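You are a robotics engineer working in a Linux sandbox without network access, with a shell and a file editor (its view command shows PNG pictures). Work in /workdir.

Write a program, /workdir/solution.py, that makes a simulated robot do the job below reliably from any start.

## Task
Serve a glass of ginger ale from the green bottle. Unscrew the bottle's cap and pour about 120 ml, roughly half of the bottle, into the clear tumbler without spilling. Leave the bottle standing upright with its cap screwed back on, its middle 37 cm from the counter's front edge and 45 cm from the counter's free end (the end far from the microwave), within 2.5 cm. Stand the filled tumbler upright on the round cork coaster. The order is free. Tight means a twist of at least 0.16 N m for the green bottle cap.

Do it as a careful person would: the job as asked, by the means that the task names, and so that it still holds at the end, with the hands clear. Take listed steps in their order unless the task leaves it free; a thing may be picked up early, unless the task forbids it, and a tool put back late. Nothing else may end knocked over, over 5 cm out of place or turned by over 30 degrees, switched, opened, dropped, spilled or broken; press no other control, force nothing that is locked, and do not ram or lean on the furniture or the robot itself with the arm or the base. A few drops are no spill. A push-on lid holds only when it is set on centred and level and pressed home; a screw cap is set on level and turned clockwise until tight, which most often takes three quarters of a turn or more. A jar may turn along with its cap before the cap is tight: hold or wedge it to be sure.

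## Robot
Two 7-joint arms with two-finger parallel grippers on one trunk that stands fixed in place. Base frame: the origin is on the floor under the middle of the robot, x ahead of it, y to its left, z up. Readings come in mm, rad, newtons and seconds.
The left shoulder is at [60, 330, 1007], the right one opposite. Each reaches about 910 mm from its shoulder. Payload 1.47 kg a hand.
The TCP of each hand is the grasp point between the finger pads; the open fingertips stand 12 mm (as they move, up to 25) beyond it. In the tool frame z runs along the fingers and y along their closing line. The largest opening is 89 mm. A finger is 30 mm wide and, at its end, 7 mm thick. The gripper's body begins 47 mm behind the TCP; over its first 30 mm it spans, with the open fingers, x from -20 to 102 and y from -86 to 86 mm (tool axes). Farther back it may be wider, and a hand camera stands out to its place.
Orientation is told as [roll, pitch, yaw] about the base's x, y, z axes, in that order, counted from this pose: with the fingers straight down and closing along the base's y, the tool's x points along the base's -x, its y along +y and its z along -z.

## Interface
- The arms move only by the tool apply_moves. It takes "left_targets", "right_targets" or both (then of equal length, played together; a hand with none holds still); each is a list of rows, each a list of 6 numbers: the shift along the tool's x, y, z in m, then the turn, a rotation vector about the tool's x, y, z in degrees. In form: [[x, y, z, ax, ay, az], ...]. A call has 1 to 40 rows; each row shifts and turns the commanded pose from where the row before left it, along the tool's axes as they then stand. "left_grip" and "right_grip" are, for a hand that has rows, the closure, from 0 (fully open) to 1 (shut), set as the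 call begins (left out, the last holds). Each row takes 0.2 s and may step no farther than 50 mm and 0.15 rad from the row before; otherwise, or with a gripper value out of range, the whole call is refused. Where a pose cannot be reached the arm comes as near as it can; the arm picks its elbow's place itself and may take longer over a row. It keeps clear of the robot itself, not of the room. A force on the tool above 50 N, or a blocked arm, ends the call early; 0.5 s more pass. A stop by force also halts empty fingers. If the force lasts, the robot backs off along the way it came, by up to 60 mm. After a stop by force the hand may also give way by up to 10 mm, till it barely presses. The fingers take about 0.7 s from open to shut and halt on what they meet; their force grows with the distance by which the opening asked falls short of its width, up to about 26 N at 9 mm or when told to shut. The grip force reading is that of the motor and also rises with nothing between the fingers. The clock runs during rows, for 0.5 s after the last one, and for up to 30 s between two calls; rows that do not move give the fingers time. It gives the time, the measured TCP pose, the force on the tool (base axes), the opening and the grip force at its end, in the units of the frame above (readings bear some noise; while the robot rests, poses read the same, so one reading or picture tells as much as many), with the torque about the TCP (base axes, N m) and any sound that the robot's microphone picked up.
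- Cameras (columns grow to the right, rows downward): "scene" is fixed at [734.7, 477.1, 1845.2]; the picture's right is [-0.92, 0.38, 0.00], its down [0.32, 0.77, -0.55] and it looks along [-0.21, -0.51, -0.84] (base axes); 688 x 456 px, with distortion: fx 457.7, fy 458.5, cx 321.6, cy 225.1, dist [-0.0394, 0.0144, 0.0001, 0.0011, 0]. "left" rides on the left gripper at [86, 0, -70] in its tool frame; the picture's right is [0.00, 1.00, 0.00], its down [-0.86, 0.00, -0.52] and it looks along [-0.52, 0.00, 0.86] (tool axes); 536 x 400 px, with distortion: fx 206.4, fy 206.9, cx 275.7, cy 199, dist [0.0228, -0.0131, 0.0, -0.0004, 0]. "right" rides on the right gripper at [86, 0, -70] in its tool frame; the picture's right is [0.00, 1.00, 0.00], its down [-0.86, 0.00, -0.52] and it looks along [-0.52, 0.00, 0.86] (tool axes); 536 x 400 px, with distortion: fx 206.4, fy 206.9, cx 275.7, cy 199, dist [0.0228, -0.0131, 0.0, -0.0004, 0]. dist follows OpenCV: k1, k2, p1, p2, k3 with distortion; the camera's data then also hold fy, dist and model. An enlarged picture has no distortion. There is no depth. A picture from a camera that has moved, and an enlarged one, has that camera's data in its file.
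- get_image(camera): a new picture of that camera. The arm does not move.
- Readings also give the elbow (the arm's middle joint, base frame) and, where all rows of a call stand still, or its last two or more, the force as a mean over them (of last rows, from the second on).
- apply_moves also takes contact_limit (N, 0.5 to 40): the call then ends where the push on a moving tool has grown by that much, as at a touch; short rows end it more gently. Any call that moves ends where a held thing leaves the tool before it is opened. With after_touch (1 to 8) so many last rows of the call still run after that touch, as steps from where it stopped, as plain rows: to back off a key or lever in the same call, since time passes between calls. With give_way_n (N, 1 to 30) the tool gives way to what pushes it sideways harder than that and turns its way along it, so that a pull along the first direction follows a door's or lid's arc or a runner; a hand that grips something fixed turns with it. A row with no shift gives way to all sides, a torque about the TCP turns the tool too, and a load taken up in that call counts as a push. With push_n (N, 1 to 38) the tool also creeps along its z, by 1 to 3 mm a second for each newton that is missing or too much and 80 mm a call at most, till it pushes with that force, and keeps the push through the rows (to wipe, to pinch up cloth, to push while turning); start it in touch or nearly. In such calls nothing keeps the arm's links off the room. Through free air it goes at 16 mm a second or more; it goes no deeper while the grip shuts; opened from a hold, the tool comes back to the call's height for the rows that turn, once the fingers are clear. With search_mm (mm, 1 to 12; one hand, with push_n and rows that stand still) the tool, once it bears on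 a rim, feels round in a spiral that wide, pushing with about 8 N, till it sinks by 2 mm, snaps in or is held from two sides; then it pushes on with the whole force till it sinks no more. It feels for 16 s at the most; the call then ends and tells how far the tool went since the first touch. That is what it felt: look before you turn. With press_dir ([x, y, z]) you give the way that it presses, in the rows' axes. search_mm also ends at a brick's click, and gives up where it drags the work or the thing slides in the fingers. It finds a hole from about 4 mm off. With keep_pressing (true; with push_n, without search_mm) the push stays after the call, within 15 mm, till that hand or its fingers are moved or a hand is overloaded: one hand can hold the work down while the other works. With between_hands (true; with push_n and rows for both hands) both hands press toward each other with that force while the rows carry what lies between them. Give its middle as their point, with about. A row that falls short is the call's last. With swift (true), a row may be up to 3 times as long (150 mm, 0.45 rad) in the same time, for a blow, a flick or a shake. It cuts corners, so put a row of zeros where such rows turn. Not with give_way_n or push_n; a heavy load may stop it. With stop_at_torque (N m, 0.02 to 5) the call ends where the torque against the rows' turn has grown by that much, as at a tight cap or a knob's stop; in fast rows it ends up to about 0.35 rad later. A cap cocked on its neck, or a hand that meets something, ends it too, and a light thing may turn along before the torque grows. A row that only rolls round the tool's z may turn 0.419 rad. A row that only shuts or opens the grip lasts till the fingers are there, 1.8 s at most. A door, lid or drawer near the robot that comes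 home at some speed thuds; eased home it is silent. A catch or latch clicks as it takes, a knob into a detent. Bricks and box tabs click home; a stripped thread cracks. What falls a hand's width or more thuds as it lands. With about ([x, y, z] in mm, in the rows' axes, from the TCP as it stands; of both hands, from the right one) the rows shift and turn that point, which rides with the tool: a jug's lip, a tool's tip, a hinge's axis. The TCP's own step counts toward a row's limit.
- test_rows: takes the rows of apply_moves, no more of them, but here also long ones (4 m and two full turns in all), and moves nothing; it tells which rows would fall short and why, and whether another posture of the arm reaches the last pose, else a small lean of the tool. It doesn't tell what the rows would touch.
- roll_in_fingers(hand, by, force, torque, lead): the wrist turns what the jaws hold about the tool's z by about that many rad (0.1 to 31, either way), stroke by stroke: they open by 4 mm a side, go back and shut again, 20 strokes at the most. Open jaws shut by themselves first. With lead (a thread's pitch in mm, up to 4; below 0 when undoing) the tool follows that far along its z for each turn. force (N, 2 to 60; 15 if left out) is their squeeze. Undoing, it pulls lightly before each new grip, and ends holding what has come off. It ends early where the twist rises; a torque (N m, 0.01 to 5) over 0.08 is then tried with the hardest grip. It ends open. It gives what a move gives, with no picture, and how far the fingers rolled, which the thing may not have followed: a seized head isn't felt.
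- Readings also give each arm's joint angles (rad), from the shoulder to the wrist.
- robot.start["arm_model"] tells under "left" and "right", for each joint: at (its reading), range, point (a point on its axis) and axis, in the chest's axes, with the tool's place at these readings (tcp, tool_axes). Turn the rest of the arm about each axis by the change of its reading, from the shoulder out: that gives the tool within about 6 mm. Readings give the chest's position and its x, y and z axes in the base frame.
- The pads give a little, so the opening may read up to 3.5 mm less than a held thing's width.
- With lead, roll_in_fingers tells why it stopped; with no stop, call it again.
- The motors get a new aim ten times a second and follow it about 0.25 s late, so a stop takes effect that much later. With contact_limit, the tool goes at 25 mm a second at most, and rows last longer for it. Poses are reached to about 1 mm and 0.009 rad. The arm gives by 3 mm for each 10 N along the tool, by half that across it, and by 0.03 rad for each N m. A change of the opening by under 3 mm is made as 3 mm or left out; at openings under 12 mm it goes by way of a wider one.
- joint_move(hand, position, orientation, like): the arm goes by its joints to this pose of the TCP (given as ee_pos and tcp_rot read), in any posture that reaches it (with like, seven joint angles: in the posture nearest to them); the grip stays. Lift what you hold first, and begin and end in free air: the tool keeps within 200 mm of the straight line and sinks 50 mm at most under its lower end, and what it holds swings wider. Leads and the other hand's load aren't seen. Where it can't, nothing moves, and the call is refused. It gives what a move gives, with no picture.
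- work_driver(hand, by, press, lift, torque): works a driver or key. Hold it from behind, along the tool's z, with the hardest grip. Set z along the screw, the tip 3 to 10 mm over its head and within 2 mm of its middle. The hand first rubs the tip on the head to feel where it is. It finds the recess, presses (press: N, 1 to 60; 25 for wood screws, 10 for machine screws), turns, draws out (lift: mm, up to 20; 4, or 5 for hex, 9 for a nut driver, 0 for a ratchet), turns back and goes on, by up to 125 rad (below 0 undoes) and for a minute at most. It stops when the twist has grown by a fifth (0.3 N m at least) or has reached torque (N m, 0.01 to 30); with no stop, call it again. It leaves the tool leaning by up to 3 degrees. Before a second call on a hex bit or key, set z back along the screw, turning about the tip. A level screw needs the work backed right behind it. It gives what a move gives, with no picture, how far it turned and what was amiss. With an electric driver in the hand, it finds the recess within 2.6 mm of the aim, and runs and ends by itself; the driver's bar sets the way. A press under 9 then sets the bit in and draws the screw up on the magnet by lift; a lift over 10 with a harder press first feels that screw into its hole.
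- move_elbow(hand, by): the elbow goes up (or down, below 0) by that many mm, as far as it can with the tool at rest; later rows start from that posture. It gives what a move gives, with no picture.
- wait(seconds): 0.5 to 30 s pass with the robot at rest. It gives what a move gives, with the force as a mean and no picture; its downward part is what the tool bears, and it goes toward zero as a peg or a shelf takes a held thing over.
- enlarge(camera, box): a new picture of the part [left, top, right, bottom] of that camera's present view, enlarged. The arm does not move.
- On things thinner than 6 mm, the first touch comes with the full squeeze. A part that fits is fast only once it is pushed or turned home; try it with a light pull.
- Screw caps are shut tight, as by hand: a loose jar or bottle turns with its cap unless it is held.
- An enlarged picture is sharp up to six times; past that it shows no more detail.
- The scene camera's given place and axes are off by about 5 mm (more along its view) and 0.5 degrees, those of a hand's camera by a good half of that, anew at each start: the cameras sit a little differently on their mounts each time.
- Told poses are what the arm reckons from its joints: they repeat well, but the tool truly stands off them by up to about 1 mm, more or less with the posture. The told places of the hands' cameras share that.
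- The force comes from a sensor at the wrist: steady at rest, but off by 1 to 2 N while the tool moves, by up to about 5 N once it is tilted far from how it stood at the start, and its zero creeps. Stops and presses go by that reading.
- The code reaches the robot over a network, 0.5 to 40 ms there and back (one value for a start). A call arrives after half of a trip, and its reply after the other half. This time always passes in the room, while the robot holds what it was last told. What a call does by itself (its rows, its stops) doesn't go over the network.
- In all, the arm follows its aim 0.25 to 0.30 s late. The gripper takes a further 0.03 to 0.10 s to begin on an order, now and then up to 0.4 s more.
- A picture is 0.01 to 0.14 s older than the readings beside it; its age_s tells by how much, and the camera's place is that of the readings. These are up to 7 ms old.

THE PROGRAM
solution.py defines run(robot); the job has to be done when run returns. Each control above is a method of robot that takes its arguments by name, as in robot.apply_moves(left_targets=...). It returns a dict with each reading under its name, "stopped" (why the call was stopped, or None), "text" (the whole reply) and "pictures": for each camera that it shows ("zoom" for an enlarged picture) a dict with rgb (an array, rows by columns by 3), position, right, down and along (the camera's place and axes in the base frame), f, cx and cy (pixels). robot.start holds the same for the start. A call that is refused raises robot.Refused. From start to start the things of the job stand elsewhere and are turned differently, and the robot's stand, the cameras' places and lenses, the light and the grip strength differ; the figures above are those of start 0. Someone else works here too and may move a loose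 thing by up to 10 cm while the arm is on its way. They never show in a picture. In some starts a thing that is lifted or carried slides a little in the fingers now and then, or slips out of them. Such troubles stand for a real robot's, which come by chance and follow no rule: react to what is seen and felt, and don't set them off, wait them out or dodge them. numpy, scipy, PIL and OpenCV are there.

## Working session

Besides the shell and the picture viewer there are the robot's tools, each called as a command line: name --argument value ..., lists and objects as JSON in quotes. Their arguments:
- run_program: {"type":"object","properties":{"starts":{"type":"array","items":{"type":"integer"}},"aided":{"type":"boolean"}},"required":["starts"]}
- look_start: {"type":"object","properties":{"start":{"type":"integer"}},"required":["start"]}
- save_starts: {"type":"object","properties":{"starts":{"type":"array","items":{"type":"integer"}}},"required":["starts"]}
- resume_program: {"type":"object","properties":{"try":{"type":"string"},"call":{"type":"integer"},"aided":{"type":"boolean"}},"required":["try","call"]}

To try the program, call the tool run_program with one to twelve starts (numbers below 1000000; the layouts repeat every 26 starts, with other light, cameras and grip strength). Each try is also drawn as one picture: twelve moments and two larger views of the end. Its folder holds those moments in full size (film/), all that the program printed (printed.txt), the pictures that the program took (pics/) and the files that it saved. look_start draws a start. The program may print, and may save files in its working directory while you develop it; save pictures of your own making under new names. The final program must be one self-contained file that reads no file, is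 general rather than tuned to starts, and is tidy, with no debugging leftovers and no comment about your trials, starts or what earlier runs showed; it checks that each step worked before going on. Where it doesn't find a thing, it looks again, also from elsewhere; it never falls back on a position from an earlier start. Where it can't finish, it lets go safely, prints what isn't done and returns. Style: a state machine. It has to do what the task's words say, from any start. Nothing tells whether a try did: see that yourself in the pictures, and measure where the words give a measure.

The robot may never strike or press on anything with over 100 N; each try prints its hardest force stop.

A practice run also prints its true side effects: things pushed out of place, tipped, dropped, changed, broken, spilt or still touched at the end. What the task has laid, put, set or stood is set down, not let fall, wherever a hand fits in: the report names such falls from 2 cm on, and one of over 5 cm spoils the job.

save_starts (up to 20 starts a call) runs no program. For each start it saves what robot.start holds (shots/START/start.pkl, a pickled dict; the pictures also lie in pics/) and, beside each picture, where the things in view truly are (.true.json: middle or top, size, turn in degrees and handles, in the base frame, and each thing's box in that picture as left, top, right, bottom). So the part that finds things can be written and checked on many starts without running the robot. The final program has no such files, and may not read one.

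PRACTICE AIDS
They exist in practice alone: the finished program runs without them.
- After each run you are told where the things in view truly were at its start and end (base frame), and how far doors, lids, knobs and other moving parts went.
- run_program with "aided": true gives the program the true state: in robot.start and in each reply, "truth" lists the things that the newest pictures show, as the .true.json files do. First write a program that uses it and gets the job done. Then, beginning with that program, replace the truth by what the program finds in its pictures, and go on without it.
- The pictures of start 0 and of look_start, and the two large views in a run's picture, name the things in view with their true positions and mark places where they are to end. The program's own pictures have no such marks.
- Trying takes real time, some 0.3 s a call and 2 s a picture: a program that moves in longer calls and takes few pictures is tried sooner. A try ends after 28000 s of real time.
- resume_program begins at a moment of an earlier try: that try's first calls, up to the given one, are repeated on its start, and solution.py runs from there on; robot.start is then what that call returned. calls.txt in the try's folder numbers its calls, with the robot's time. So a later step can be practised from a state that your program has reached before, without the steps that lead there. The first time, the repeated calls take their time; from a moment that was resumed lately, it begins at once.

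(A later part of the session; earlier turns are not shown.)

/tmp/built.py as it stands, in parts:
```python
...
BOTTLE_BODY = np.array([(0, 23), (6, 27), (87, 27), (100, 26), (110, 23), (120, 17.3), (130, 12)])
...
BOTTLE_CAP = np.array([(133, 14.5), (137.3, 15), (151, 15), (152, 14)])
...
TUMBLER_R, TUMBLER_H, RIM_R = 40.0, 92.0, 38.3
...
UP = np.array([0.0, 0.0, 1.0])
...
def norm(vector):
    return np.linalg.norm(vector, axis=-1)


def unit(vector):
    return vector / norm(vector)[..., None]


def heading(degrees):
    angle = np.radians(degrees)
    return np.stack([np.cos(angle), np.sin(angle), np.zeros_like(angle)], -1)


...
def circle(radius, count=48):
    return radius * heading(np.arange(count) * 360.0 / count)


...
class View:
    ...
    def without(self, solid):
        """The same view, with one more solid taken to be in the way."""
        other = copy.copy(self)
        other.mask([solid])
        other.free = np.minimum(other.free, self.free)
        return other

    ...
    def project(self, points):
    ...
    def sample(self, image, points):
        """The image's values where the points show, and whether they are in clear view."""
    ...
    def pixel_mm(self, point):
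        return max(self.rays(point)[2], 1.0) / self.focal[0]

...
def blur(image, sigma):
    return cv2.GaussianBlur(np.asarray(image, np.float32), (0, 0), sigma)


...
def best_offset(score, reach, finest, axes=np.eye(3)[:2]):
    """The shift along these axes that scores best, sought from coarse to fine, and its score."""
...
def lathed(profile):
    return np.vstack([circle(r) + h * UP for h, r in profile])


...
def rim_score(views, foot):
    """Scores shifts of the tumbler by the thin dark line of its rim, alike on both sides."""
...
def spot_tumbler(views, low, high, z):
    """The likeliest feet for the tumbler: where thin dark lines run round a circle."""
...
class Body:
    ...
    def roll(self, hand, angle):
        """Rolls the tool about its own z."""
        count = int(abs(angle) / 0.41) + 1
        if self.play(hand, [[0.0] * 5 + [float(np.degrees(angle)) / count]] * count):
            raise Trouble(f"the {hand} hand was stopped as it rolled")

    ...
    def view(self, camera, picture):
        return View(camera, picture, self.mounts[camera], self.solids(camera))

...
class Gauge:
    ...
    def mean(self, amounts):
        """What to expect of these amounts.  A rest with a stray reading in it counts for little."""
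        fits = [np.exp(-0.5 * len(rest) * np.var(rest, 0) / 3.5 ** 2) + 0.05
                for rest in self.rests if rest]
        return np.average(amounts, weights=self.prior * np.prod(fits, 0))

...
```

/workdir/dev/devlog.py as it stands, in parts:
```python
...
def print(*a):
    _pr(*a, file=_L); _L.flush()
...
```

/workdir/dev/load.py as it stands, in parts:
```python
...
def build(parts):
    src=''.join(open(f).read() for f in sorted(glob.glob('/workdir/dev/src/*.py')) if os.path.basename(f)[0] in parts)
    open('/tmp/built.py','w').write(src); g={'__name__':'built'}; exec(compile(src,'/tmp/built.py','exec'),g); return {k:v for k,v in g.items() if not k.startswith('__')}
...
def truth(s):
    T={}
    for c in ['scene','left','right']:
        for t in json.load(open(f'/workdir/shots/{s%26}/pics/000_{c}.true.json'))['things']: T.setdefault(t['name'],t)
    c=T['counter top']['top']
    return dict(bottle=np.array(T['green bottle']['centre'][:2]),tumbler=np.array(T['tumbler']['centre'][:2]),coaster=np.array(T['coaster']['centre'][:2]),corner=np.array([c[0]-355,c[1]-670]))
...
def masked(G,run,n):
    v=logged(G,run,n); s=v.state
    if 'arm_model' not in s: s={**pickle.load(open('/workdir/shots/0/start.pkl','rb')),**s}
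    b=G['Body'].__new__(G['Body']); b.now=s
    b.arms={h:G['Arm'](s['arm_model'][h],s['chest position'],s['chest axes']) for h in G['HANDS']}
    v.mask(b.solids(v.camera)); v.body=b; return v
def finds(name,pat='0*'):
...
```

View /workdir/my/a.png

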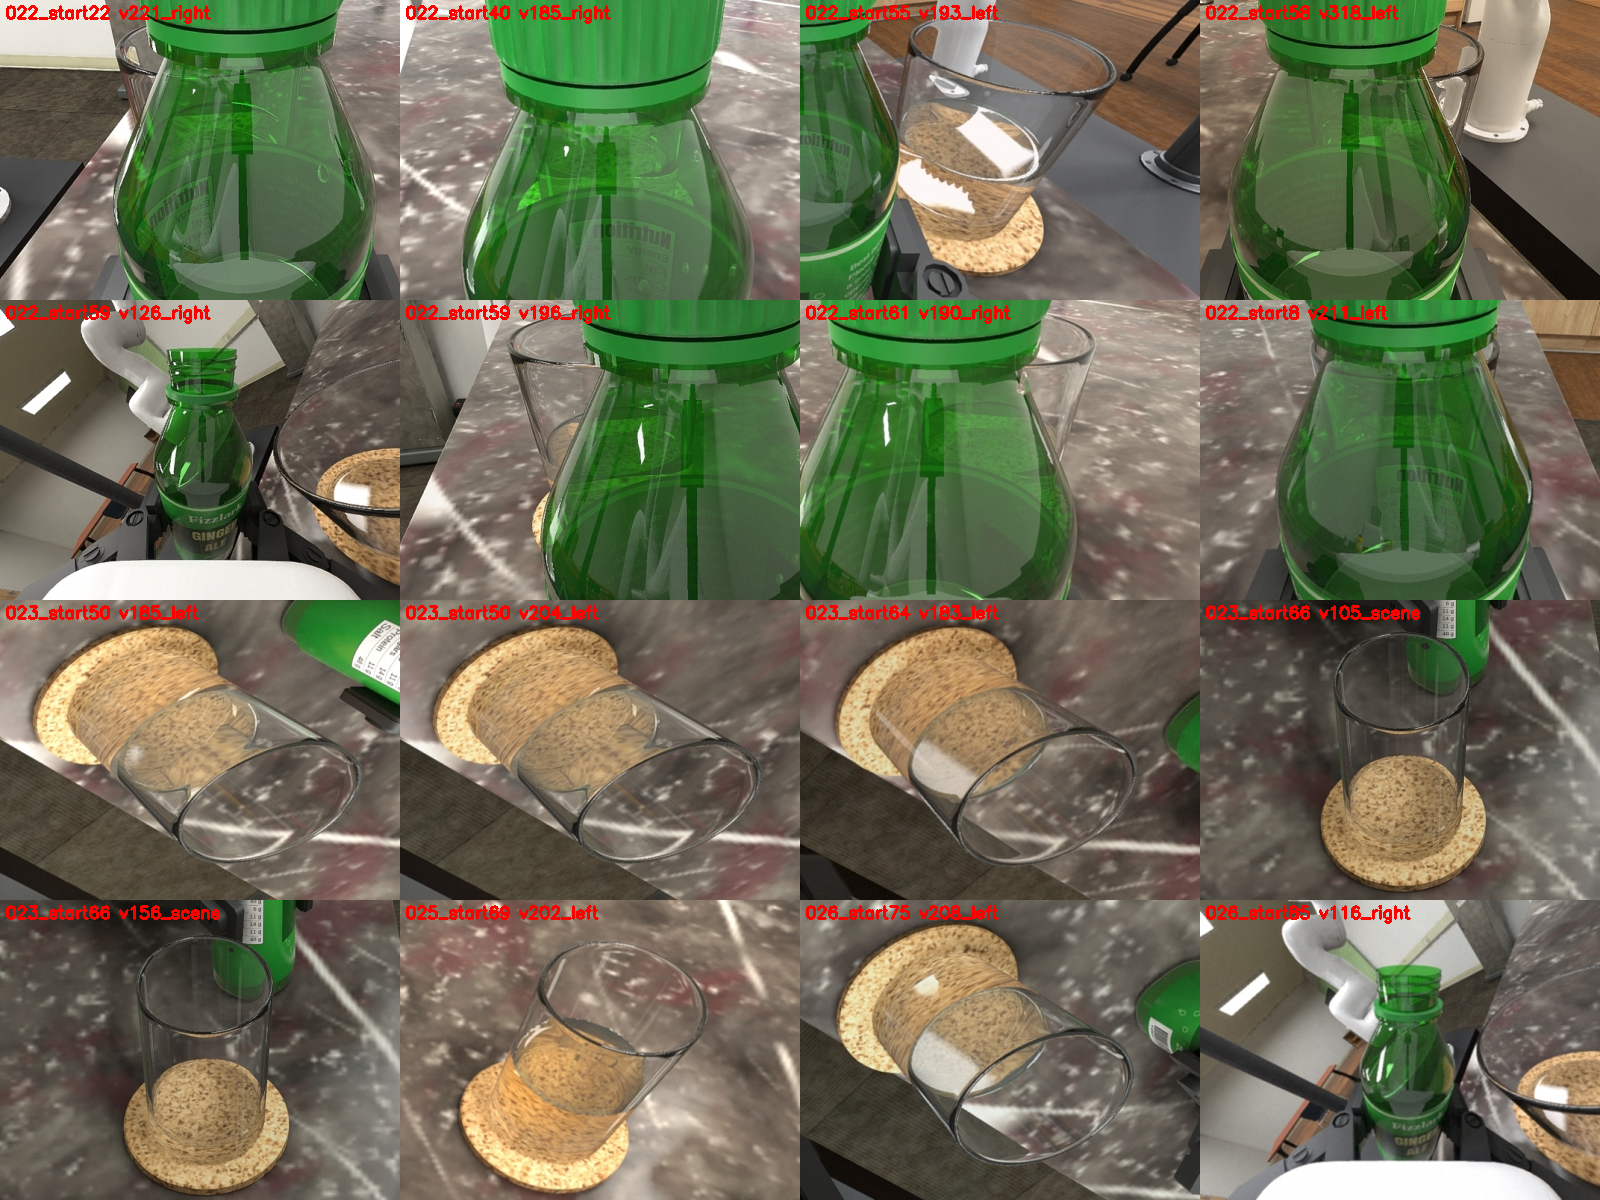

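```bash
cd /workdir/dev; cat > t_coh.py <<'EOF'
from load import *
import time
G=build('abcde'); globals().update(G)
def coh(view,foot,sig=0.4,win=1.0,floor=0.03,n=72):
    rim=foot+TUMBLER_H*UP+circle(RIM_R,n)
    pixel=view.pixel_mm(rim.mean(0))
    s=max(sig/pixel,0.7)
    gy,gx=np.gradient(blur(view.grey,s)); 
    g=(gx+1j*gy)*s
    w=max(win/pixel,1.0)
    t=np.dstack([blur(a,w) for a in ((g*g).real,(g*g).imag,np.abs(g)**2)])
    v,seen=view.sample(t,rim)
    px=view.project(rim); tan=np.roll(px,1,0)-np.roll(px,-1,0); tan=tan[:,0]+1j*tan[:,1]; tan/=np.abs(tan)+1e-9
    al=-((v[:,0]+1j*v[:,1])*np.conj(tan*tan)).real/(v[:,2]+floor**2)
    return (al*seen).sum()/(seen.sum()+8),seen.mean()
VAR=[(0.4,1.0,0.03),(0.4,1.0,0.01),(0.25,1.0,0.01),(0.25,0.7,0.015),(0.4,0.6,0.015),(0.25,1.5,0.01),(0.15,1.0,0.01)]
if __name__=='__main__':
    part=int(sys.argv[1]); out=[]
    L=sorted({(r,n) for r,n,f in finds('tumbler','02[2-6]*')}|{(r,n) for r,n,f in finds('tumbler','01[59]*')})
    for r,n in L[part::2]:
        try: v=masked(G,r,n)
        except Exception as e: continue
        if 'tumbler' not in v.truth or 'green bottle' not in v.truth: continue
        T=v.truth['tumbler']-46*UP
        b=v.truth['green bottle']-74*UP
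        v=v.without(b+lathed(np.vstack([BOTTLE_BODY,BOTTLE_CAP])+(0,5)))
        c=[(f,*best_offset(rim_score([v],f),5,0.3)) for f in spot_tumbler([v],T[:2]-120,T[:2]+120,T[2])+[T]]
        rng=np.random.default_rng(n)
        c+=[(f,*best_offset(rim_score([v],f),5,0.3)) for f in [T+rng.uniform(25,70)*heading(rng.uniform(0,360.))]]
        out.append((r,n,v.camera,v.pixel_mm(T+92*UP),unit(v.place-T-92*UP)[2],[(k,norm(f+d-T),s/0.3,coh(v,f+d)[1],[coh(v,f+d,*p)[0] for p in VAR]) for k,(f,d,s) in enumerate(c)]))
    pickle.dump(out,open('/tmp/coh%d.pkl'%part,'wb')); print(len(out))
EOF
export OMP_NUM_THREADS=1; (time python3 t_coh.py 0) 2>&1 | tail -4 & (python3 t_coh.py 1); wait
```

```text
Still running in the background as job /tmp/bash_jobs.1000/b2cec77787cf (pid 11207).
```

```bash
cd /workdir/dev; cat /tmp/bash_jobs.1000/b2cec77787cf/stdout | tail -20; cat /tmp/bash_jobs.1000/b2cec77787cf/stderr | tail; cat t_coh.py; wc -l src/*.py
```

```text
real	14m47.901s
user	8m23.840s
sys	5m16.995s
425
from load import *
import time
G=build('abcde'); globals().update(G)
def coh(view,foot,sig=0.4,win=1.0,floor=0.03,n=72):
    rim=foot+TUMBLER_H*UP+circle(RIM_R,n)
    pixel=view.pixel_mm(rim.mean(0))
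    s=max(sig/pixel,0.7)
    gy,gx=np.gradient(blur(view.grey,s)); 
    g=(gx+1j*gy)*s
    w=max(win/pixel,1.0)
    t=np.dstack([blur(a,w) for a in ((g*g).real,(g*g).imag,np.abs(g)**2)])
    v,seen=view.sample(t,rim)
    px=view.project(rim); tan=np.roll(px,1,0)-np.roll(px,-1,0); tan=tan[:,0]+1j*tan[:,1]; tan/=np.abs(tan)+1e-9
    al=-((v[:,0]+1j*v[:,1])*np.conj(tan*tan)).real/(v[:,2]+floor**2)
    return (al*seen).sum()/(seen.sum()+8),seen.mean()
VAR=[(0.4,1.0,0.03),(0.4,1.0,0.01),(0.25,1.0,0.01),(0.25,0.7,0.015),(0.4,0.6,0.015),(0.25,1.5,0.01),(0.15,1.0,0.01)]
if __name__=='__main__':
    part=int(sys.argv[1]); out=[]
    L=sorted({(r,n) for r,n,f in finds('tumbler','02[2-6]*')}|{(r,n) for r,n,f in finds('tumbler','01[59]*')})
    for r,n in L[part::2]:
        try: v=masked(G,r,n)
        except Exception as e: continue
        if 'tumbler' not in v.truth or 'green bottle' not in v.truth: continue
        T=v.truth['tumbler']-46*UP
        b=v.truth['green bottle']-74*UP
        v=v.without(b+lathed(np.vstack([BOTTLE_BODY,BOTTLE_CAP])+(0,5)))
        c=[(f,*best_offset(rim_score([v],f),5,0.3)) for f in spot_tumbler([v],T[:2]-120,T[:2]+120,T[2])+[T]]
        rng=np.random.default_rng(n)
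        c+=[(f,*best_offset(rim_score([v],f),5,0.3)) for f in [T+rng.uniform(25,70)*heading(rng.uniform(0,360.))]]
        out.append((r,n,v.camera,v.pixel_mm(T+92*UP),unit(v.place-T-92*UP)[2],[(k,norm(f+d-T),s/0.3,coh(v,f+d)[1],[coh(v,f+d,*p)[0] for p in VAR]) for k,(f,d,s) in enumerate(c)]))
    pickle.dump(out,open('/tmp/coh%d.pkl'%part,'wb')); print(len(out))
   113 src/a_head.py
   517 src/b_vision.py
   504 src/c_plan.py
   162 src/d_body.py
    83 src/d_gauge.py
   781 src/e_job.py
  2160 total
```

```bash
cd /workdir/dev; cat src/a_head.py src/b_vision.py
```

```text
"""Serve a glass of ginger ale: a state machine for a robot with two arms.

The tumbler is stood on the coaster.  One hand holds the bottle from the side while the other
takes the cap off and lays it by.  The pour is weighed at the wrist, the cap is screwed back on,
and the bottle is left at its place.  Lengths are in mm, in the robot's base frame.
"""
import collections
import copy
import functools
import itertools
import types
import warnings

import cv2
import numpy as np
from scipy import ndimage
from scipy.optimize import least_squares
from scipy.spatial.transform import Rotation

# What the task asks for.
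PORTION_ML = 120.0
PLACE_FROM_FRONT, PLACE_FROM_END = 370.0, 450.0
TIGHT_NM = 0.16

# The things.  Heights count from a thing's foot, outlines are (height, radius).
COUNTER_HEIGHT, COUNTER_DEPTH = 925.0, 680.0
BOTTLE_BODY = np.array([(0, 23), (6, 27), (87, 27), (100, 26), (110, 23), (120, 17.3), (130, 12)])
BOTTLE_NECK = np.array([(130, 12.3), (149, 12.3)])
BOTTLE_CAP = np.array([(133, 14.5), (137.3, 15), (151, 15), (152, 14)])
BOTTLE_R, MOUTH_H, MOUTH_R, LABEL_TOP = 27.0, 149.0, 12.3, 91.0
RING_LOW, RING_TOP, RING_R = 133.0, 137.0, 14.5
CAP_R, CAP_H, CAP_TOP, THREAD_PITCH = 15.0, 15.0, 152.3, 3.0
TUMBLER_R, TUMBLER_H, RIM_R = 40.0, 92.0, 38.3
COASTER_R, COASTER_H = 50.0, 6.0

HANDS = ("left", "right")
OTHER = {"left": "right", "right": "left"}
SIDE = {"left": 1.0, "right": -1.0}
OPENING = 88.8
UP = np.array([0.0, 0.0, 1.0])
FINGERS_DOWN = np.diag([-1.0, 1.0, -1.0])


class Trouble(Exception):
    """A step has not worked."""


# ---------------------------------------------------------------------------- geometry

def turn(vector):
    """Rotation matrix of a rotation vector (or of a stack of them)."""
    return Rotation.from_rotvec(np.asarray(vector, float)).as_matrix()


def turn_of(matrix):
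    """Rotation vector of a rotation matrix (or of a stack of them)."""
    return Rotation.from_matrix(matrix).as_rotvec()


def norm(vector):
    return np.linalg.norm(vector, axis=-1)


def unit(vector):
    return vector / norm(vector)[..., None]


def heading(degrees):
    angle = np.radians(degrees)
    return np.stack([np.cos(angle), np.sin(angle), np.zeros_like(angle)], -1)


def at(xy, z):
    return np.array([xy[0], xy[1], z], float)


def bearing(vector):
    return np.degrees(np.arctan2(vector[..., 1], vector[..., 0]))


def aim(yaw, pitch):
    """Tool axes with the fingers along yaw, pitch degrees under level, and the camera on top."""
    ahead, pitch = heading(yaw), np.radians(pitch)[..., None]
    z = ahead * np.cos(pitch) - UP * np.sin(pitch)
    x = ahead * np.sin(pitch) + UP * np.cos(pitch)
    return np.stack([x, np.cross(z, x), z], -1)


def circle(radius, count=48):
    return radius * heading(np.arange(count) * 360.0 / count)


def box_points(low, high, spacing):
    """A lattice of points that fills a box."""
    ticks = [np.linspace(a, b, int(abs(b - a) // spacing) + 2) for a, b in zip(low, high)]
    return np.array(list(itertools.product(*ticks)))


def fingertip(width):
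    """How far the fingertips stand beyond the TCP at this opening."""
    return np.sqrt(55.0 ** 2 - (35.5 - (OPENING - width) / 2) ** 2) - 30.0


def hand_boxes(width):
    """Boxes in tool axes that hold the gripper at this opening; the last one is its camera."""
    half, tip = width / 2, fingertip(width)
    boxes = [((-22, -52, -90), (22, 52, -47)), ((-34, -52, -150), (34, 52, -90)),
             ((-55, -22, -122), (-30, 22, -83))]
    for s in (-1, 1):
        boxes += [((-16, s * half, tip - 42), (16, s * (half + 13), tip)),
                  ((-16, s * half, tip - 58), (16, s * (half + 26), tip - 42)),
                  ((-16, s * half, tip - 85), (16, s * (half + 42), tip - 58))]
    return boxes + [((72, -17, -100), (106, 17, -62))]


# ---------------------------------------------------------------------------- vision

class View:
    """A picture with its camera.  `mount` corrects the told place: 3 shifts, 3 turns."""

    def __init__(self, camera, picture, mount, solids=()):
        self.camera, self.mount = camera, mount
        self.rgb = np.asarray(picture["rgb"], np.uint8)
        self.focal = np.array([picture["f"], picture.get("fy") or picture["f"]])
        self.middle = np.array([picture["cx"], picture["cy"]])
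        self.dist = np.array(picture["dist"] if picture.get("dist") is not None else [0.0] * 5)
        self.told_place = np.array(picture["position"], float)
        axes = np.column_stack([picture["right"], picture["down"], picture["along"]])
        self.told_axes = Rotation.from_matrix(axes).as_matrix()
        self.mask(solids)

    def mask(self, solids):
        """Notes for each pixel how far the view is free of these convex clouds of points."""
        self.free = np.full(self.rgb.shape[:2], 1e5, np.float32)
        solids = [solid[self.rays(solid)[:, 2] > 8] for solid in solids]
        solids = [(self.rays(solid)[:, 2].min(), solid) for solid in solids if len(solid) > 2]
        for depth, solid in sorted(solids, key=lambda pair: -pair[0]):
            hull = cv2.convexHull(np.clip(self.project(solid), -9999, 9999).astype(np.int32))
            cv2.fillConvexPoly(self.free, hull, float(depth))

    def without(self, solid):
        """The same view, with one more solid taken to be in the way."""
        other = copy.copy(self)
        other.mask([solid])
        other.free = np.minimum(other.free, self.free)
        return other

    def pose(self, mount=None):
        mount = self.mount if mount is None else mount
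        return self.told_place + self.told_axes @ mount[:3], self.told_axes @ turn(mount[3:])

    @property
    def place(self):
        return self.pose()[0]

    def rays(self, points):
        """The points in the camera's own axes."""
        place, axes = self.pose()
        return (points - place) @ axes

    def project(self, points):
        local = self.rays(points)
        z = np.maximum(local[..., 2], 1e-3)
        x, y = local[..., 0] / z, local[..., 1] / z
        k1, k2, p1, p2, k3 = self.dist
        r2 = np.minimum(x * x + y * y, 3.0)
        gain = 1 + r2 * (k1 + r2 * (k2 + r2 * k3))
        bent = np.stack([x * gain + 2 * p1 * x * y + p2 * (r2 + 2 * x * x),
                         y * gain + 2 * p2 * x * y + p1 * (r2 + 2 * y * y)], -1)
        return np.where(local[..., 2:] > 1, bent * self.focal + self.middle, -1e4)

    def sample(self, image, points):
        """The image's values where the points show, and whether they are in clear view."""
        pixels = np.clip(self.project(points), -1e4, 1e4).astype(np.float32)
        grid = pixels.reshape(-1, pixels.shape[-2], 2)
        values = cv2.remap(image, grid, None, cv2.INTER_LINEAR, borderMode=cv2.BORDER_REPLICATE)
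        shape = pixels.shape[:-1]
        free = cv2.remap(self.free, grid, None, cv2.INTER_NEAREST).reshape(shape)
        return values.reshape(shape + image.shape[2:]), free > np.abs(self.rays(points)[..., 2])

    def shows(self, points):
        """The share of the points that are in clear view."""
        return self.sample(self.free, np.atleast_2d(points))[1].mean()

    def pixel_mm(self, point):
        return max(self.rays(point)[2], 1.0) / self.focal[0]

    def grey(self):
        return np.log(self.rgb.astype(np.float32).mean(2) + 12)

    def green(self):
        """1 on green things, 0 on the rest."""
        r, g, b = np.moveaxis(self.rgb.astype(np.float32), 2, 0)
        return np.clip(((g - np.maximum(r, b)) / (g + 20) - 0.05) / 0.2, 0, 1)

    def glow(self):
        """How bright a green it is: the cap and its ring stand out from the clear plastic."""
        r, g, b = np.moveaxis(self.rgb.astype(np.float32), 2, 0)
        return np.maximum(g - np.maximum(r, b), 0) / 60

    def cork(self):
        """1 on cork, 0 on the counter."""
        r, g, b = np.moveaxis(blur(self.rgb.astype(np.float32), 0.8), 2, 0)
        return np.clip((np.minimum(2 * (g - b), 2 * r - g - b) / (r + 40) - 0.15) / 0.2, 0, 1)


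def plan_grid(low, high, step, z):
    """Points of a level grid: x grows with the row, y with the column."""
    x, y = np.meshgrid(np.arange(low[0], high[0], step), np.arange(low[1], high[1], step),
                       indexing="ij")
    return np.stack([x, y, np.full_like(x, z)], -1).astype(np.float32)


def blur(image, sigma):
    return cv2.GaussianBlur(np.asarray(image, np.float32), (0, 0), sigma)


def peak_offset(a, b, c):
    """Where the parabola through three values at -1, 0 and 1 has its top."""
    return 0.5 * (a - c) / min(a - 2 * b + c, -1e-9)


def top_of(score):
    return np.unravel_index(np.argmax(score), score.shape)


def peaks_of(score, count):
    peaks = np.argwhere(score == ndimage.maximum_filter(score, 15))
    return peaks[np.argsort(-score[tuple(peaks.T)])[:count]]


SURVEY_LOW, SURVEY_HIGH = np.array([200.0, -1000.0]), np.array([1100.0, 800.0])
MAP_STEP = 3.0


def texture_maps(views, z, step):
    """The views laid flat on the level z, with only their fine texture left."""
    grid = plan_grid(SURVEY_LOW, SURVEY_HIGH, step, z)
    maps = []
    for view in views:
        flat, seen = view.sample(blur(view.grey, 0.6), grid)
        maps.append((blur(flat, 1.6 / step) - blur(flat, 7.0 / step), seen))
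    return grid, maps


def calibrate(views, mounts):
    """Fits the cameras' mounts and the counter's height so that its texture agrees in all views."""
    step, half, reach, level = 2.0, 14, 10, COUNTER_HEIGHT
    names = sorted(mounts)
    prior = np.concatenate([[3.5, 3.5, 8.0] + [0.006] * 3 if name == "scene" else
                            [2.0, 2.0, 4.0] + [0.0035] * 3 for name in names] + [[0.5]])
    grid, maps = texture_maps(views, level, step)
    edge = half + reach
    whole = [ndimage.minimum_filter(seen, 2 * half + 9, mode="constant") for _, seen in maps]
    ends = [[] for _ in views]
    count = 0
    for a, b in itertools.combinations(range(len(views)), 2):
        for i, j in np.argwhere((whole[a] & whole[b])[edge:-edge:26, edge:-edge:26]) * 26 + edge:
            fit = cv2.matchTemplate(maps[b][0][i - edge:i + edge + 1, j - edge:j + edge + 1],
                                    maps[a][0][i - half:i + half + 1, j - half:j + half + 1],
                                    cv2.TM_CCOEFF_NORMED)
            u, v = top_of(fit)
            if fit[u, v] > 0.7 and 0 < min(u, v) and max(u, v) < 2 * reach:
                shift = np.array([u - reach + peak_offset(*fit[u - 1:u + 2, v]),
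                                  v - reach + peak_offset(*fit[u, v - 1:v + 2]), 0.0])
                ends[a].append((count, 1, *grid[i, j]))
                ends[b].append((count, -1, *(grid[i, j] + step * shift)))
                count += 1
    if count < 60:
        raise Trouble("the counter's top does not show well enough in the pictures")
    sights = [(view, e[:, 0].astype(int), e[:, 1:2], view.rays(e[:, 2:]))
              for view, e in zip(views, map(np.array, ends)) if len(e)]

    def misfit(scaled):
        x = scaled * prior
        gaps = np.zeros((count, 2))
        for view, index, sign, rays in sights:
            k = 6 * names.index(view.camera)
            place, axes = view.pose(x[k:k + 6])
            along = rays @ axes.T
            gaps[index] += sign * (place + along * (level + x[-1] - place[2]) / along[:, 2:])[:, :2]
        gaps /= (1 + (gaps ** 2).sum(1, keepdims=True) / 1.5 ** 2) ** 0.25
        return np.concatenate([gaps.ravel() / 2.5, scaled])

    found = least_squares(misfit, np.zeros(len(prior)), max_nfev=12).x * prior
    for k, name in enumerate(names):
        mounts[name][:] = found[6 * k:6 * k + 6]
    return level + found[-1]


def bare_top(views, z):
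    """For each view, how well another one bears out its texture on the level z (-1: unseen)."""
    grid, maps = texture_maps(views, z, MAP_STEP)
    flats = [np.tanh(flat / 0.06) for flat, _ in maps]
    window = 8.0 / MAP_STEP
    power = [np.sqrt(blur(flat * flat, window)) + 0.02 for flat in flats]
    seen = [ndimage.minimum_filter(shown, 7) for _, shown in maps]
    agreement = np.full((len(views),) + grid.shape[:2], -1.0, np.float32)
    for a, b in itertools.combinations(range(len(views)), 2):
        if norm(views[a].place - views[b].place) > 120:
            match = blur(flats[a] * flats[b], window) / (power[a] * power[b])
            match = np.where(seen[a] & seen[b], np.maximum(match, 0), -1)
            agreement[[a, b]] = np.maximum(agreement[[a, b]], match)
    return grid, agreement


def find_clutter(views, grid, agreement, corner):
    """The spots of the counter where something stands in front of its top in nearly all views.

    Far or blurred views agree less, so each spot is judged against what is usual round it.
    """
    on_top = ((grid[..., :2] > corner[:2] + 8).all(-1)
              & (grid[..., 0] < corner[0] + COUNTER_DEPTH - 10))
    hidden, count = 0.3, 0.3
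    for view, agrees in zip(views, agreement):
        eye, seen = view.place, on_top & (agrees >= 0)
        usual = blur(seen * agrees ** 3, 20) / (blur(seen * agrees ** 2, 20) + 1e-6)
        covered = np.where(seen, agrees < np.clip(0.85 * usual, 0.45, 0.72), -1)
        for h in (5.0, 30.0, 55.0, 80.0):
            behind = eye + (grid + h * UP - eye) * (eye[2] - corner[2]) / (eye[2] - corner[2] - h)
            cells = np.moveaxis((behind[..., :2] - SURVEY_LOW) / MAP_STEP, -1, 0)
            value = ndimage.map_coordinates(covered, cells, order=0, cval=-1)
            hidden, count = hidden + (value > 0), count + (value >= 0)
    return ndimage.binary_opening((hidden > 0.72 * count) & on_top, np.ones((5, 5)))


def find_edge(views, near, across, length):
    """How far the counter's edge lies across from a point near its corner.

    On lines that run along the edge, the views show the same speckles only where these lines
    lie on the counter's top.  Straight edges of other things leave no speckles on such lines.
    """
    offsets, along = np.arange(-60.0, 110.0), np.abs(np.cross(UP, across))
    band = near + offsets[:, None, None] * across + np.arange(60.0, length, 2.0)[:, None] * along
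    speckles, count = [], 0
    for view in views:
        grey, seen = view.sample(view.grey, band)
        fine, coarse = (ndimage.gaussian_filter1d(grey, sigma, 1) for sigma in (0.8, 4))
        seen = ndimage.minimum_filter(seen, (5, 15))
        speckles.append(np.tanh((fine - coarse) / 0.06) * seen)
        count = count + seen
    power = np.square(speckles).sum(0)
    alike = (np.sum(speckles, 0) ** 2 - power).sum(1) / ((count - 1) * power + 1e-3).sum(1)
    edge = np.argmin(np.cumsum(alike - 0.3))
    if not 8 < edge < len(offsets) - 20:
        raise Trouble("an edge of the counter does not show")
    return offsets[edge]


def find_corner(views, grid, agreement):
    """The corner between the counter's front edge and its free end."""
    best = agreement.max(0)[grid[:, 0, 0] < 850]
    votes = np.where(best >= 0, np.clip(best - 0.5, -0.2, 0.2), 0)
    corner = grid[top_of(votes[::-1, ::-1].cumsum(0).cumsum(1)[::-1, ::-1])].astype(float)
    for across, length in zip(np.eye(3), (1000.0, 550.0)):
        corner += find_edge(views, corner, across, length) * across
    return corner


def best_offset(score, reach, finest, axes=np.eye(3)[:2]):
    """The shift along these axes that scores best, sought from coarse to fine, and its score."""
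    found, count = np.zeros(3), 21 if len(axes) < 3 else 11
    while True:
        ticks = np.linspace(-reach, reach, count)
        shifts = found + np.array(list(itertools.product(ticks, repeat=len(axes)))) @ axes
        step = ticks[1] - ticks[0]
        scores = score(shifts, step)
        found = shifts[np.argmax(scores)]
        if step <= finest:
            return found, scores.max()
        reach, count = 1.5 * step, 9


def edge_score(views, channel, outline, foot, slack=0.5):
    """Scores shifts of a thing by the step of a channel across its outline in the views.

    outline(eye) gives points and outward normals for an eye that stands so from the foot,
    true to within slack.
    """
    parts = [(view, *outline(view.place - foot)) for view in views]

    def score(shifts, step):
        total, count = 0.0, 0.0
        for view, points, normals in parts:
            pixel = view.pixel_mm(foot + points.mean(0))
            width = max(step, 1.2 * pixel, slack)
            image = blur(getattr(view, channel), max(0.5, 0.6 * width / pixel))
            places = foot + shifts[:, None] + points
            inner, seen = view.sample(image, places - width * normals)
            outer, also = view.sample(image, places + width * normals)
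            weight = (seen & also)[len(shifts) // 2] / (1 + pixel)
            total, count = total + (inner - outer) @ weight, count + weight.sum()
        return total / max(count, 5.0)
    return score


def disc_outline(radius, height):
    return lambda eye: (circle(radius) + height * UP, circle(1.0))


def ring_outline(eye):
    """The near side of the ring round the open neck; its far side shows only through the neck."""
    angles = np.linspace(-100, 100, 41)
    out = heading(bearing(eye) + angles)
    return RING_R * out + np.where(np.abs(angles) > 85, RING_TOP, RING_LOW)[:, None] * UP, out


def silhouette(eye, parts):
    """The outline of a thing that is made up of convex clouds of points."""
    along = unit(parts[0].mean(0) - eye)
    right = unit(np.cross(along, UP + 1e-3 * heading(30.0)))
    plane = np.array([right, np.cross(along, right)])

    def flat(points):
        rays = points - eye
        return (1000 * rays @ plane.T / (rays @ along)[:, None]).astype(np.float32)

    hulls = [cloud[cv2.convexHull(flat(cloud), returnPoints=False)[:, 0]] for cloud in parts]
    points, normals = [], []
    for corners in hulls:
        loop = np.vstack([corners, corners[:1]])
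        way = np.concatenate([[0], np.cumsum(norm(np.diff(loop, axis=0)))])
        rim = np.column_stack([np.interp(np.arange(0, way[-1], 2.0), way, v) for v in loop.T])
        out = unit(np.cross(np.roll(rim, -1, 0) - np.roll(rim, 1, 0), rim - eye))
        others = [flat(other) for other in hulls if other is not corners]
        keep = [all(cv2.pointPolygonTest(other, spot.tolist(), False) < 0 for other in others)
                for spot in flat(rim + 2 * out)]
        points.append(rim[keep])
        normals.append(out[keep])
    return np.vstack(points), np.vstack(normals)


def lathed(profile):
    return np.vstack([circle(r) + h * UP for h, r in profile])


def bottle_outline(eye, capped=True, lowest=-1.0):
    """The bottle's silhouette from a height up."""
    points, normals = silhouette(eye, [lathed(BOTTLE_BODY),
                                       lathed(BOTTLE_CAP if capped else BOTTLE_NECK)])
    return points[points[:, 2] > lowest], normals[points[:, 2] > lowest]


def cap_middle(axis):
    """Where the middle of the loose cap is from its foot, when its top faces along axis."""
    return (CAP_R + (CAP_H / 2 - CAP_R) * np.abs(axis[..., 2:])) * UP


def on_cap(axis, points):
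    """Points given round the cap's middle with z towards its top, as they lie from its foot."""
    across = heading(bearing(axis) + 90)
    return cap_middle(axis) + points @ np.array([np.cross(across, axis), across, axis])


def cap_outline(eye, axis):
    shape = lathed([(h, CAP_R + 0.4) for h in (-CAP_H / 2, CAP_H / 2)])
    return silhouette(eye, [on_cap(axis, shape)])


def rim_score(views, foot):
    """Scores shifts of the tumbler by the thin dark line of its rim, alike on both sides."""
    rim = foot + TUMBLER_H * UP + circle(RIM_R, 72)

    def score(shifts, step):
        total, count = 0.0, 0.0
        for view in views:
            pixel = view.pixel_mm(rim.mean(0))
            across = unit(np.cross(np.cross(UP, circle(1.0, 72)), rim - view.place))
            across *= max(2.3, 1.6 * pixel, 1.3 * step)
            image = blur(view.grey, max(0.4, 0.5 * step / pixel, 0.5 / pixel))
            (inner, _), (line, seen), (outer, _) = (
                view.sample(image, rim + shifts[:, None] + k * across) for k in (-1, 0, 1))
            dip = 0.25 * np.minimum(inner, outer) + 0.375 * (inner + outer) - line
            cork = [view.sample(view.cork, rim + shifts[:, None] + k * across)[0] for k in (-2, 2)]
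            alike = (np.abs(cork[0] - cork[1]) < 0.4) * np.exp(-((inner - outer) / 0.4) ** 2)
            weight = seen * alike / (0.5 + pixel)
            total, count = total + (np.tanh(dip / 0.15) * weight).sum(1), count + weight.sum(1)
        return total / (count + 12.0)
    return score


def vote(views, grid, channel):
    """The mean of a channel over the views that show each spot, and how many do."""
    samples = [view.sample(getattr(view, channel), grid) for view in views]
    count = sum(seen.astype(np.float32) for _, seen in samples)
    return sum(values * seen for values, seen in samples) / (count + 0.2)


def spot_bottle(views, low, high, z):
    """The likeliest feet for the bottle within these bounds, some way apart."""
    grid, feet = plan_grid(low, high, 3.0, z), []
    score = sum(blur(vote(views, grid + h * UP, "green"), 3.0) ** 2
                * (1 if 0 < h < CAP_TOP else -0.5) for h in (-50, 8, 20, 85, 100, 125, 145, 180))
    while len(feet) < 4 and score.max() > 0:
        feet.append(grid[top_of(score)].astype(float))
        score[norm(grid - feet[-1]) < 50] = 0
    return feet or [at((low + high) / 2, z)]


def spot_coaster(views, low, high, z):
    grid = plan_grid(low - 90, high + 90, 3.0, z + COASTER_H)
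    away = norm(plan_grid((-69, -69), (70, 70), 3.0, 0.0))
    inside, around = away < COASTER_R - 3, (away > COASTER_R + 4) & (away < COASTER_R + 19)
    kernel = inside / inside.sum() - around / around.sum()
    score = cv2.filter2D(vote(views, grid, "cork"), -1, kernel)[30:-30, 30:-30]
    return [grid[30:-30, 30:-30][top_of(score)] - COASTER_H * UP]


def spot_cap(views, low, high, z):
    """The likeliest feet for the loose cap: small patches of green."""
    grid = plan_grid(low - 30, high + 30, 2.0, z + 11)
    green = vote(views, grid, "green")
    score = (blur(green, 5.0) - blur(green, 15.0))[15:-15, 15:-15]
    return [grid[i + 15, j + 15] - 11 * UP for i, j in peaks_of(score, 3)]


def spot_tumbler(views, low, high, z):
    """The likeliest feet for the tumbler: where thin dark lines run round a circle."""
    step, rim = 1.5, 32
    grid = plan_grid(low - rim * step, high + rim * step, step, z + TUMBLER_H)
    lines, count = np.zeros((4,) + grid.shape[:2], np.float32), 0.0
    for view in views:
        flat, seen = view.sample(view.grey, grid)
        weight = ndimage.minimum_filter(seen, 5) / (0.5 + view.rays(grid)[..., 2].clip(100)
                                                    / view.focal[0]).astype(np.float32)
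        for k, (di, dj) in enumerate(((2, 0), (2, 2), (0, 2), (-2, 2))):
            one, other = np.roll(flat, (di, dj), (0, 1)), np.roll(flat, (-di, -dj), (0, 1))
            lines[k] += weight * np.tanh(((one + other) / 2 - flat) / 0.1)
        count = count + weight
    offsets = plan_grid((-rim * step,) * 2, (rim * step + 1,) * 2, step, 0.0)
    ring = np.exp(-0.5 * ((norm(offsets) - RIM_R) / 1.2) ** 2)
    octant = np.round(np.arctan2(offsets[..., 1], offsets[..., 0]) / (np.pi / 4)) % 4
    score = sum(cv2.filter2D(lines[k] / np.sqrt(count + 0.3), -1, ring * (octant == k))
                for k in range(4))[rim:-rim, rim:-rim]
    return [grid[i + rim, j + rim] - TUMBLER_H * UP for i, j in peaks_of(score, 3)]


def fit_cap(views, foot, step):
    """The cap's foot, score and axis, trying it flat and on its side at bearings a step apart."""
    fits = []
    for axis in [UP, *heading(np.arange(0.0, 180.0, step))]:
        score = edge_score(views, "green", functools.partial(cap_outline, axis=axis), foot, 1.0)
        fits.append((*best_offset(score, 18, 0.3), axis))
    shift, score, axis = max(fits, key=lambda fit: fit[1])
    return foot + shift, score, axis


def find_thing(name, views, low, high, z, capped=True):
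    """Likely feet of a thing between two corners on the level z, the best first.

    Each comes with a score, which is 1 or more where the thing plainly shows.
    """
    if name == "cap":
        fits = [(foot, fit[0] - foot, fit[1], 0.5) for foot in spot_cap(views, low, high, z)
                for fit in [fit_cap(views, foot, 30.0)]]
    elif name == "bottle":
        outline = functools.partial(bottle_outline, capped=capped)
        fits = [(foot, *best_offset(edge_score(views, "green", outline, foot, 1.5), 40, 0.3), 0.2)
                for foot in spot_bottle(views, low, high, z)]
    elif name == "coaster":
        outline = disc_outline(COASTER_R, COASTER_H / 2)
        fits = [(foot, *best_offset(edge_score(views, "cork", outline, foot), 10, 0.3), 0.2)
                for foot in spot_coaster(views, low, high, z)]
    else:
        fits = [(foot, *best_offset(rim_score(views, foot), 5, 0.3), 0.3)
                for foot in spot_tumbler(views, low, high, z) + [at((low + high) / 2, z)]]
    return sorted(((foot + shift, score / enough) for foot, shift, score, enough in fits),
                  key=lambda fit: -fit[1])


def liquid_level(view, foot):
    """The height of the drink in the standing bottle, if it shows over the label; else None.

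    The level is a line round the wall where it gets lighter at once, not by degrees as in a
    reflection.  The label's top, where it gets darker, serves as the mark to measure from.
    """
    step, angles = 0.25, np.linspace(-50, 50, 61)
    heights = np.arange(LABEL_TOP - 14, LABEL_TOP + 42, step)[:, None, None]
    around = heading(bearing(view.place - foot) + angles)
    wall = foot + heights * UP + np.interp(heights, *BOTTLE_BODY.T) * around
    grey = ndimage.uniform_filter(view.sample(blur(view.grey, 0.8), wall)[0], (2, 5))
    under, rise, over = grey[4:-8] - grey[:-12], grey[7:-5] - grey[4:-8], grey[12:] - grey[7:-5]
    sharp = rise - 2 * np.maximum(under, 0) - 2 * np.maximum(over, 0)
    rows, lighter, darker = np.arange(16, len(rise) - 16)[:, None], -np.inf, np.inf
    for slope, bow in itertools.product(np.arange(-4, 5), np.arange(-8, 9, 2)):
        curve = slope * np.sin(np.radians(angles)) + bow * (1 - np.cos(np.radians(angles)))
        line = rows + np.round(curve).astype(int)
        lighter = np.maximum(lighter, np.percentile(np.take_along_axis(sharp, line, 0), 25, 1))
        darker = np.minimum(darker, np.percentile(np.take_along_axis(rise, line, 0), 80, 1))
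    label = np.argmin(darker[:64])
    level = label + 12 + np.argmax(lighter[label + 12:])
    plain = darker[label] < -0.2 and lighter[level] > 0.025
    return LABEL_TOP + step * (level - label) if plain else None


def neck_shift(view, foot):
    """How far the open bottle's neck shows off its place, for a near eye, and the fit's score."""
    view.green = cv2.morphologyEx(view.green, cv2.MORPH_CLOSE, np.ones((15, 15)))
    outline = functools.partial(bottle_outline, capped=False, lowest=95.0)
    scale, shift = np.diag([0.4, 1.0, 1.0]), np.zeros(3)
    for reach, axes in ((36, scale[::2]), (6, scale)):
        score = edge_score([view], "green", outline, foot + shift, 1.0)
        more, best = best_offset(score, reach, 0.4, axes)
        shift = shift + more
    return shift, best


def hollowness(view, foot, axis):
    """How much darker this end of the cap is just inside its wall than on it."""
    grey = blur(view.grey, 1.0)
    wall, inside = (view.sample(grey, foot + on_cap(axis, circle(r) + CAP_H / 2 * UP))[0]
                    for r in (CAP_R - 1.3, CAP_R - 3.7))
    return np.percentile(wall - inside, 30)


def cap_attitude(view, foot, guess):
    """The loose cap's foot and the way its top faces, from a near picture.

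    Where neither of its ends faces the eye, the guess tells which is the top.
    """
    foot, _, axis = fit_cap([view], foot, 5.0)
    facing = unit(view.place - foot) @ axis
    if abs(facing) < 0.3:
        return foot, axis if axis @ guess >= 0 else -axis
    axis = axis * np.sign(facing)
    return foot, -axis if hollowness(view, foot, axis) > 0.14 else axis
```

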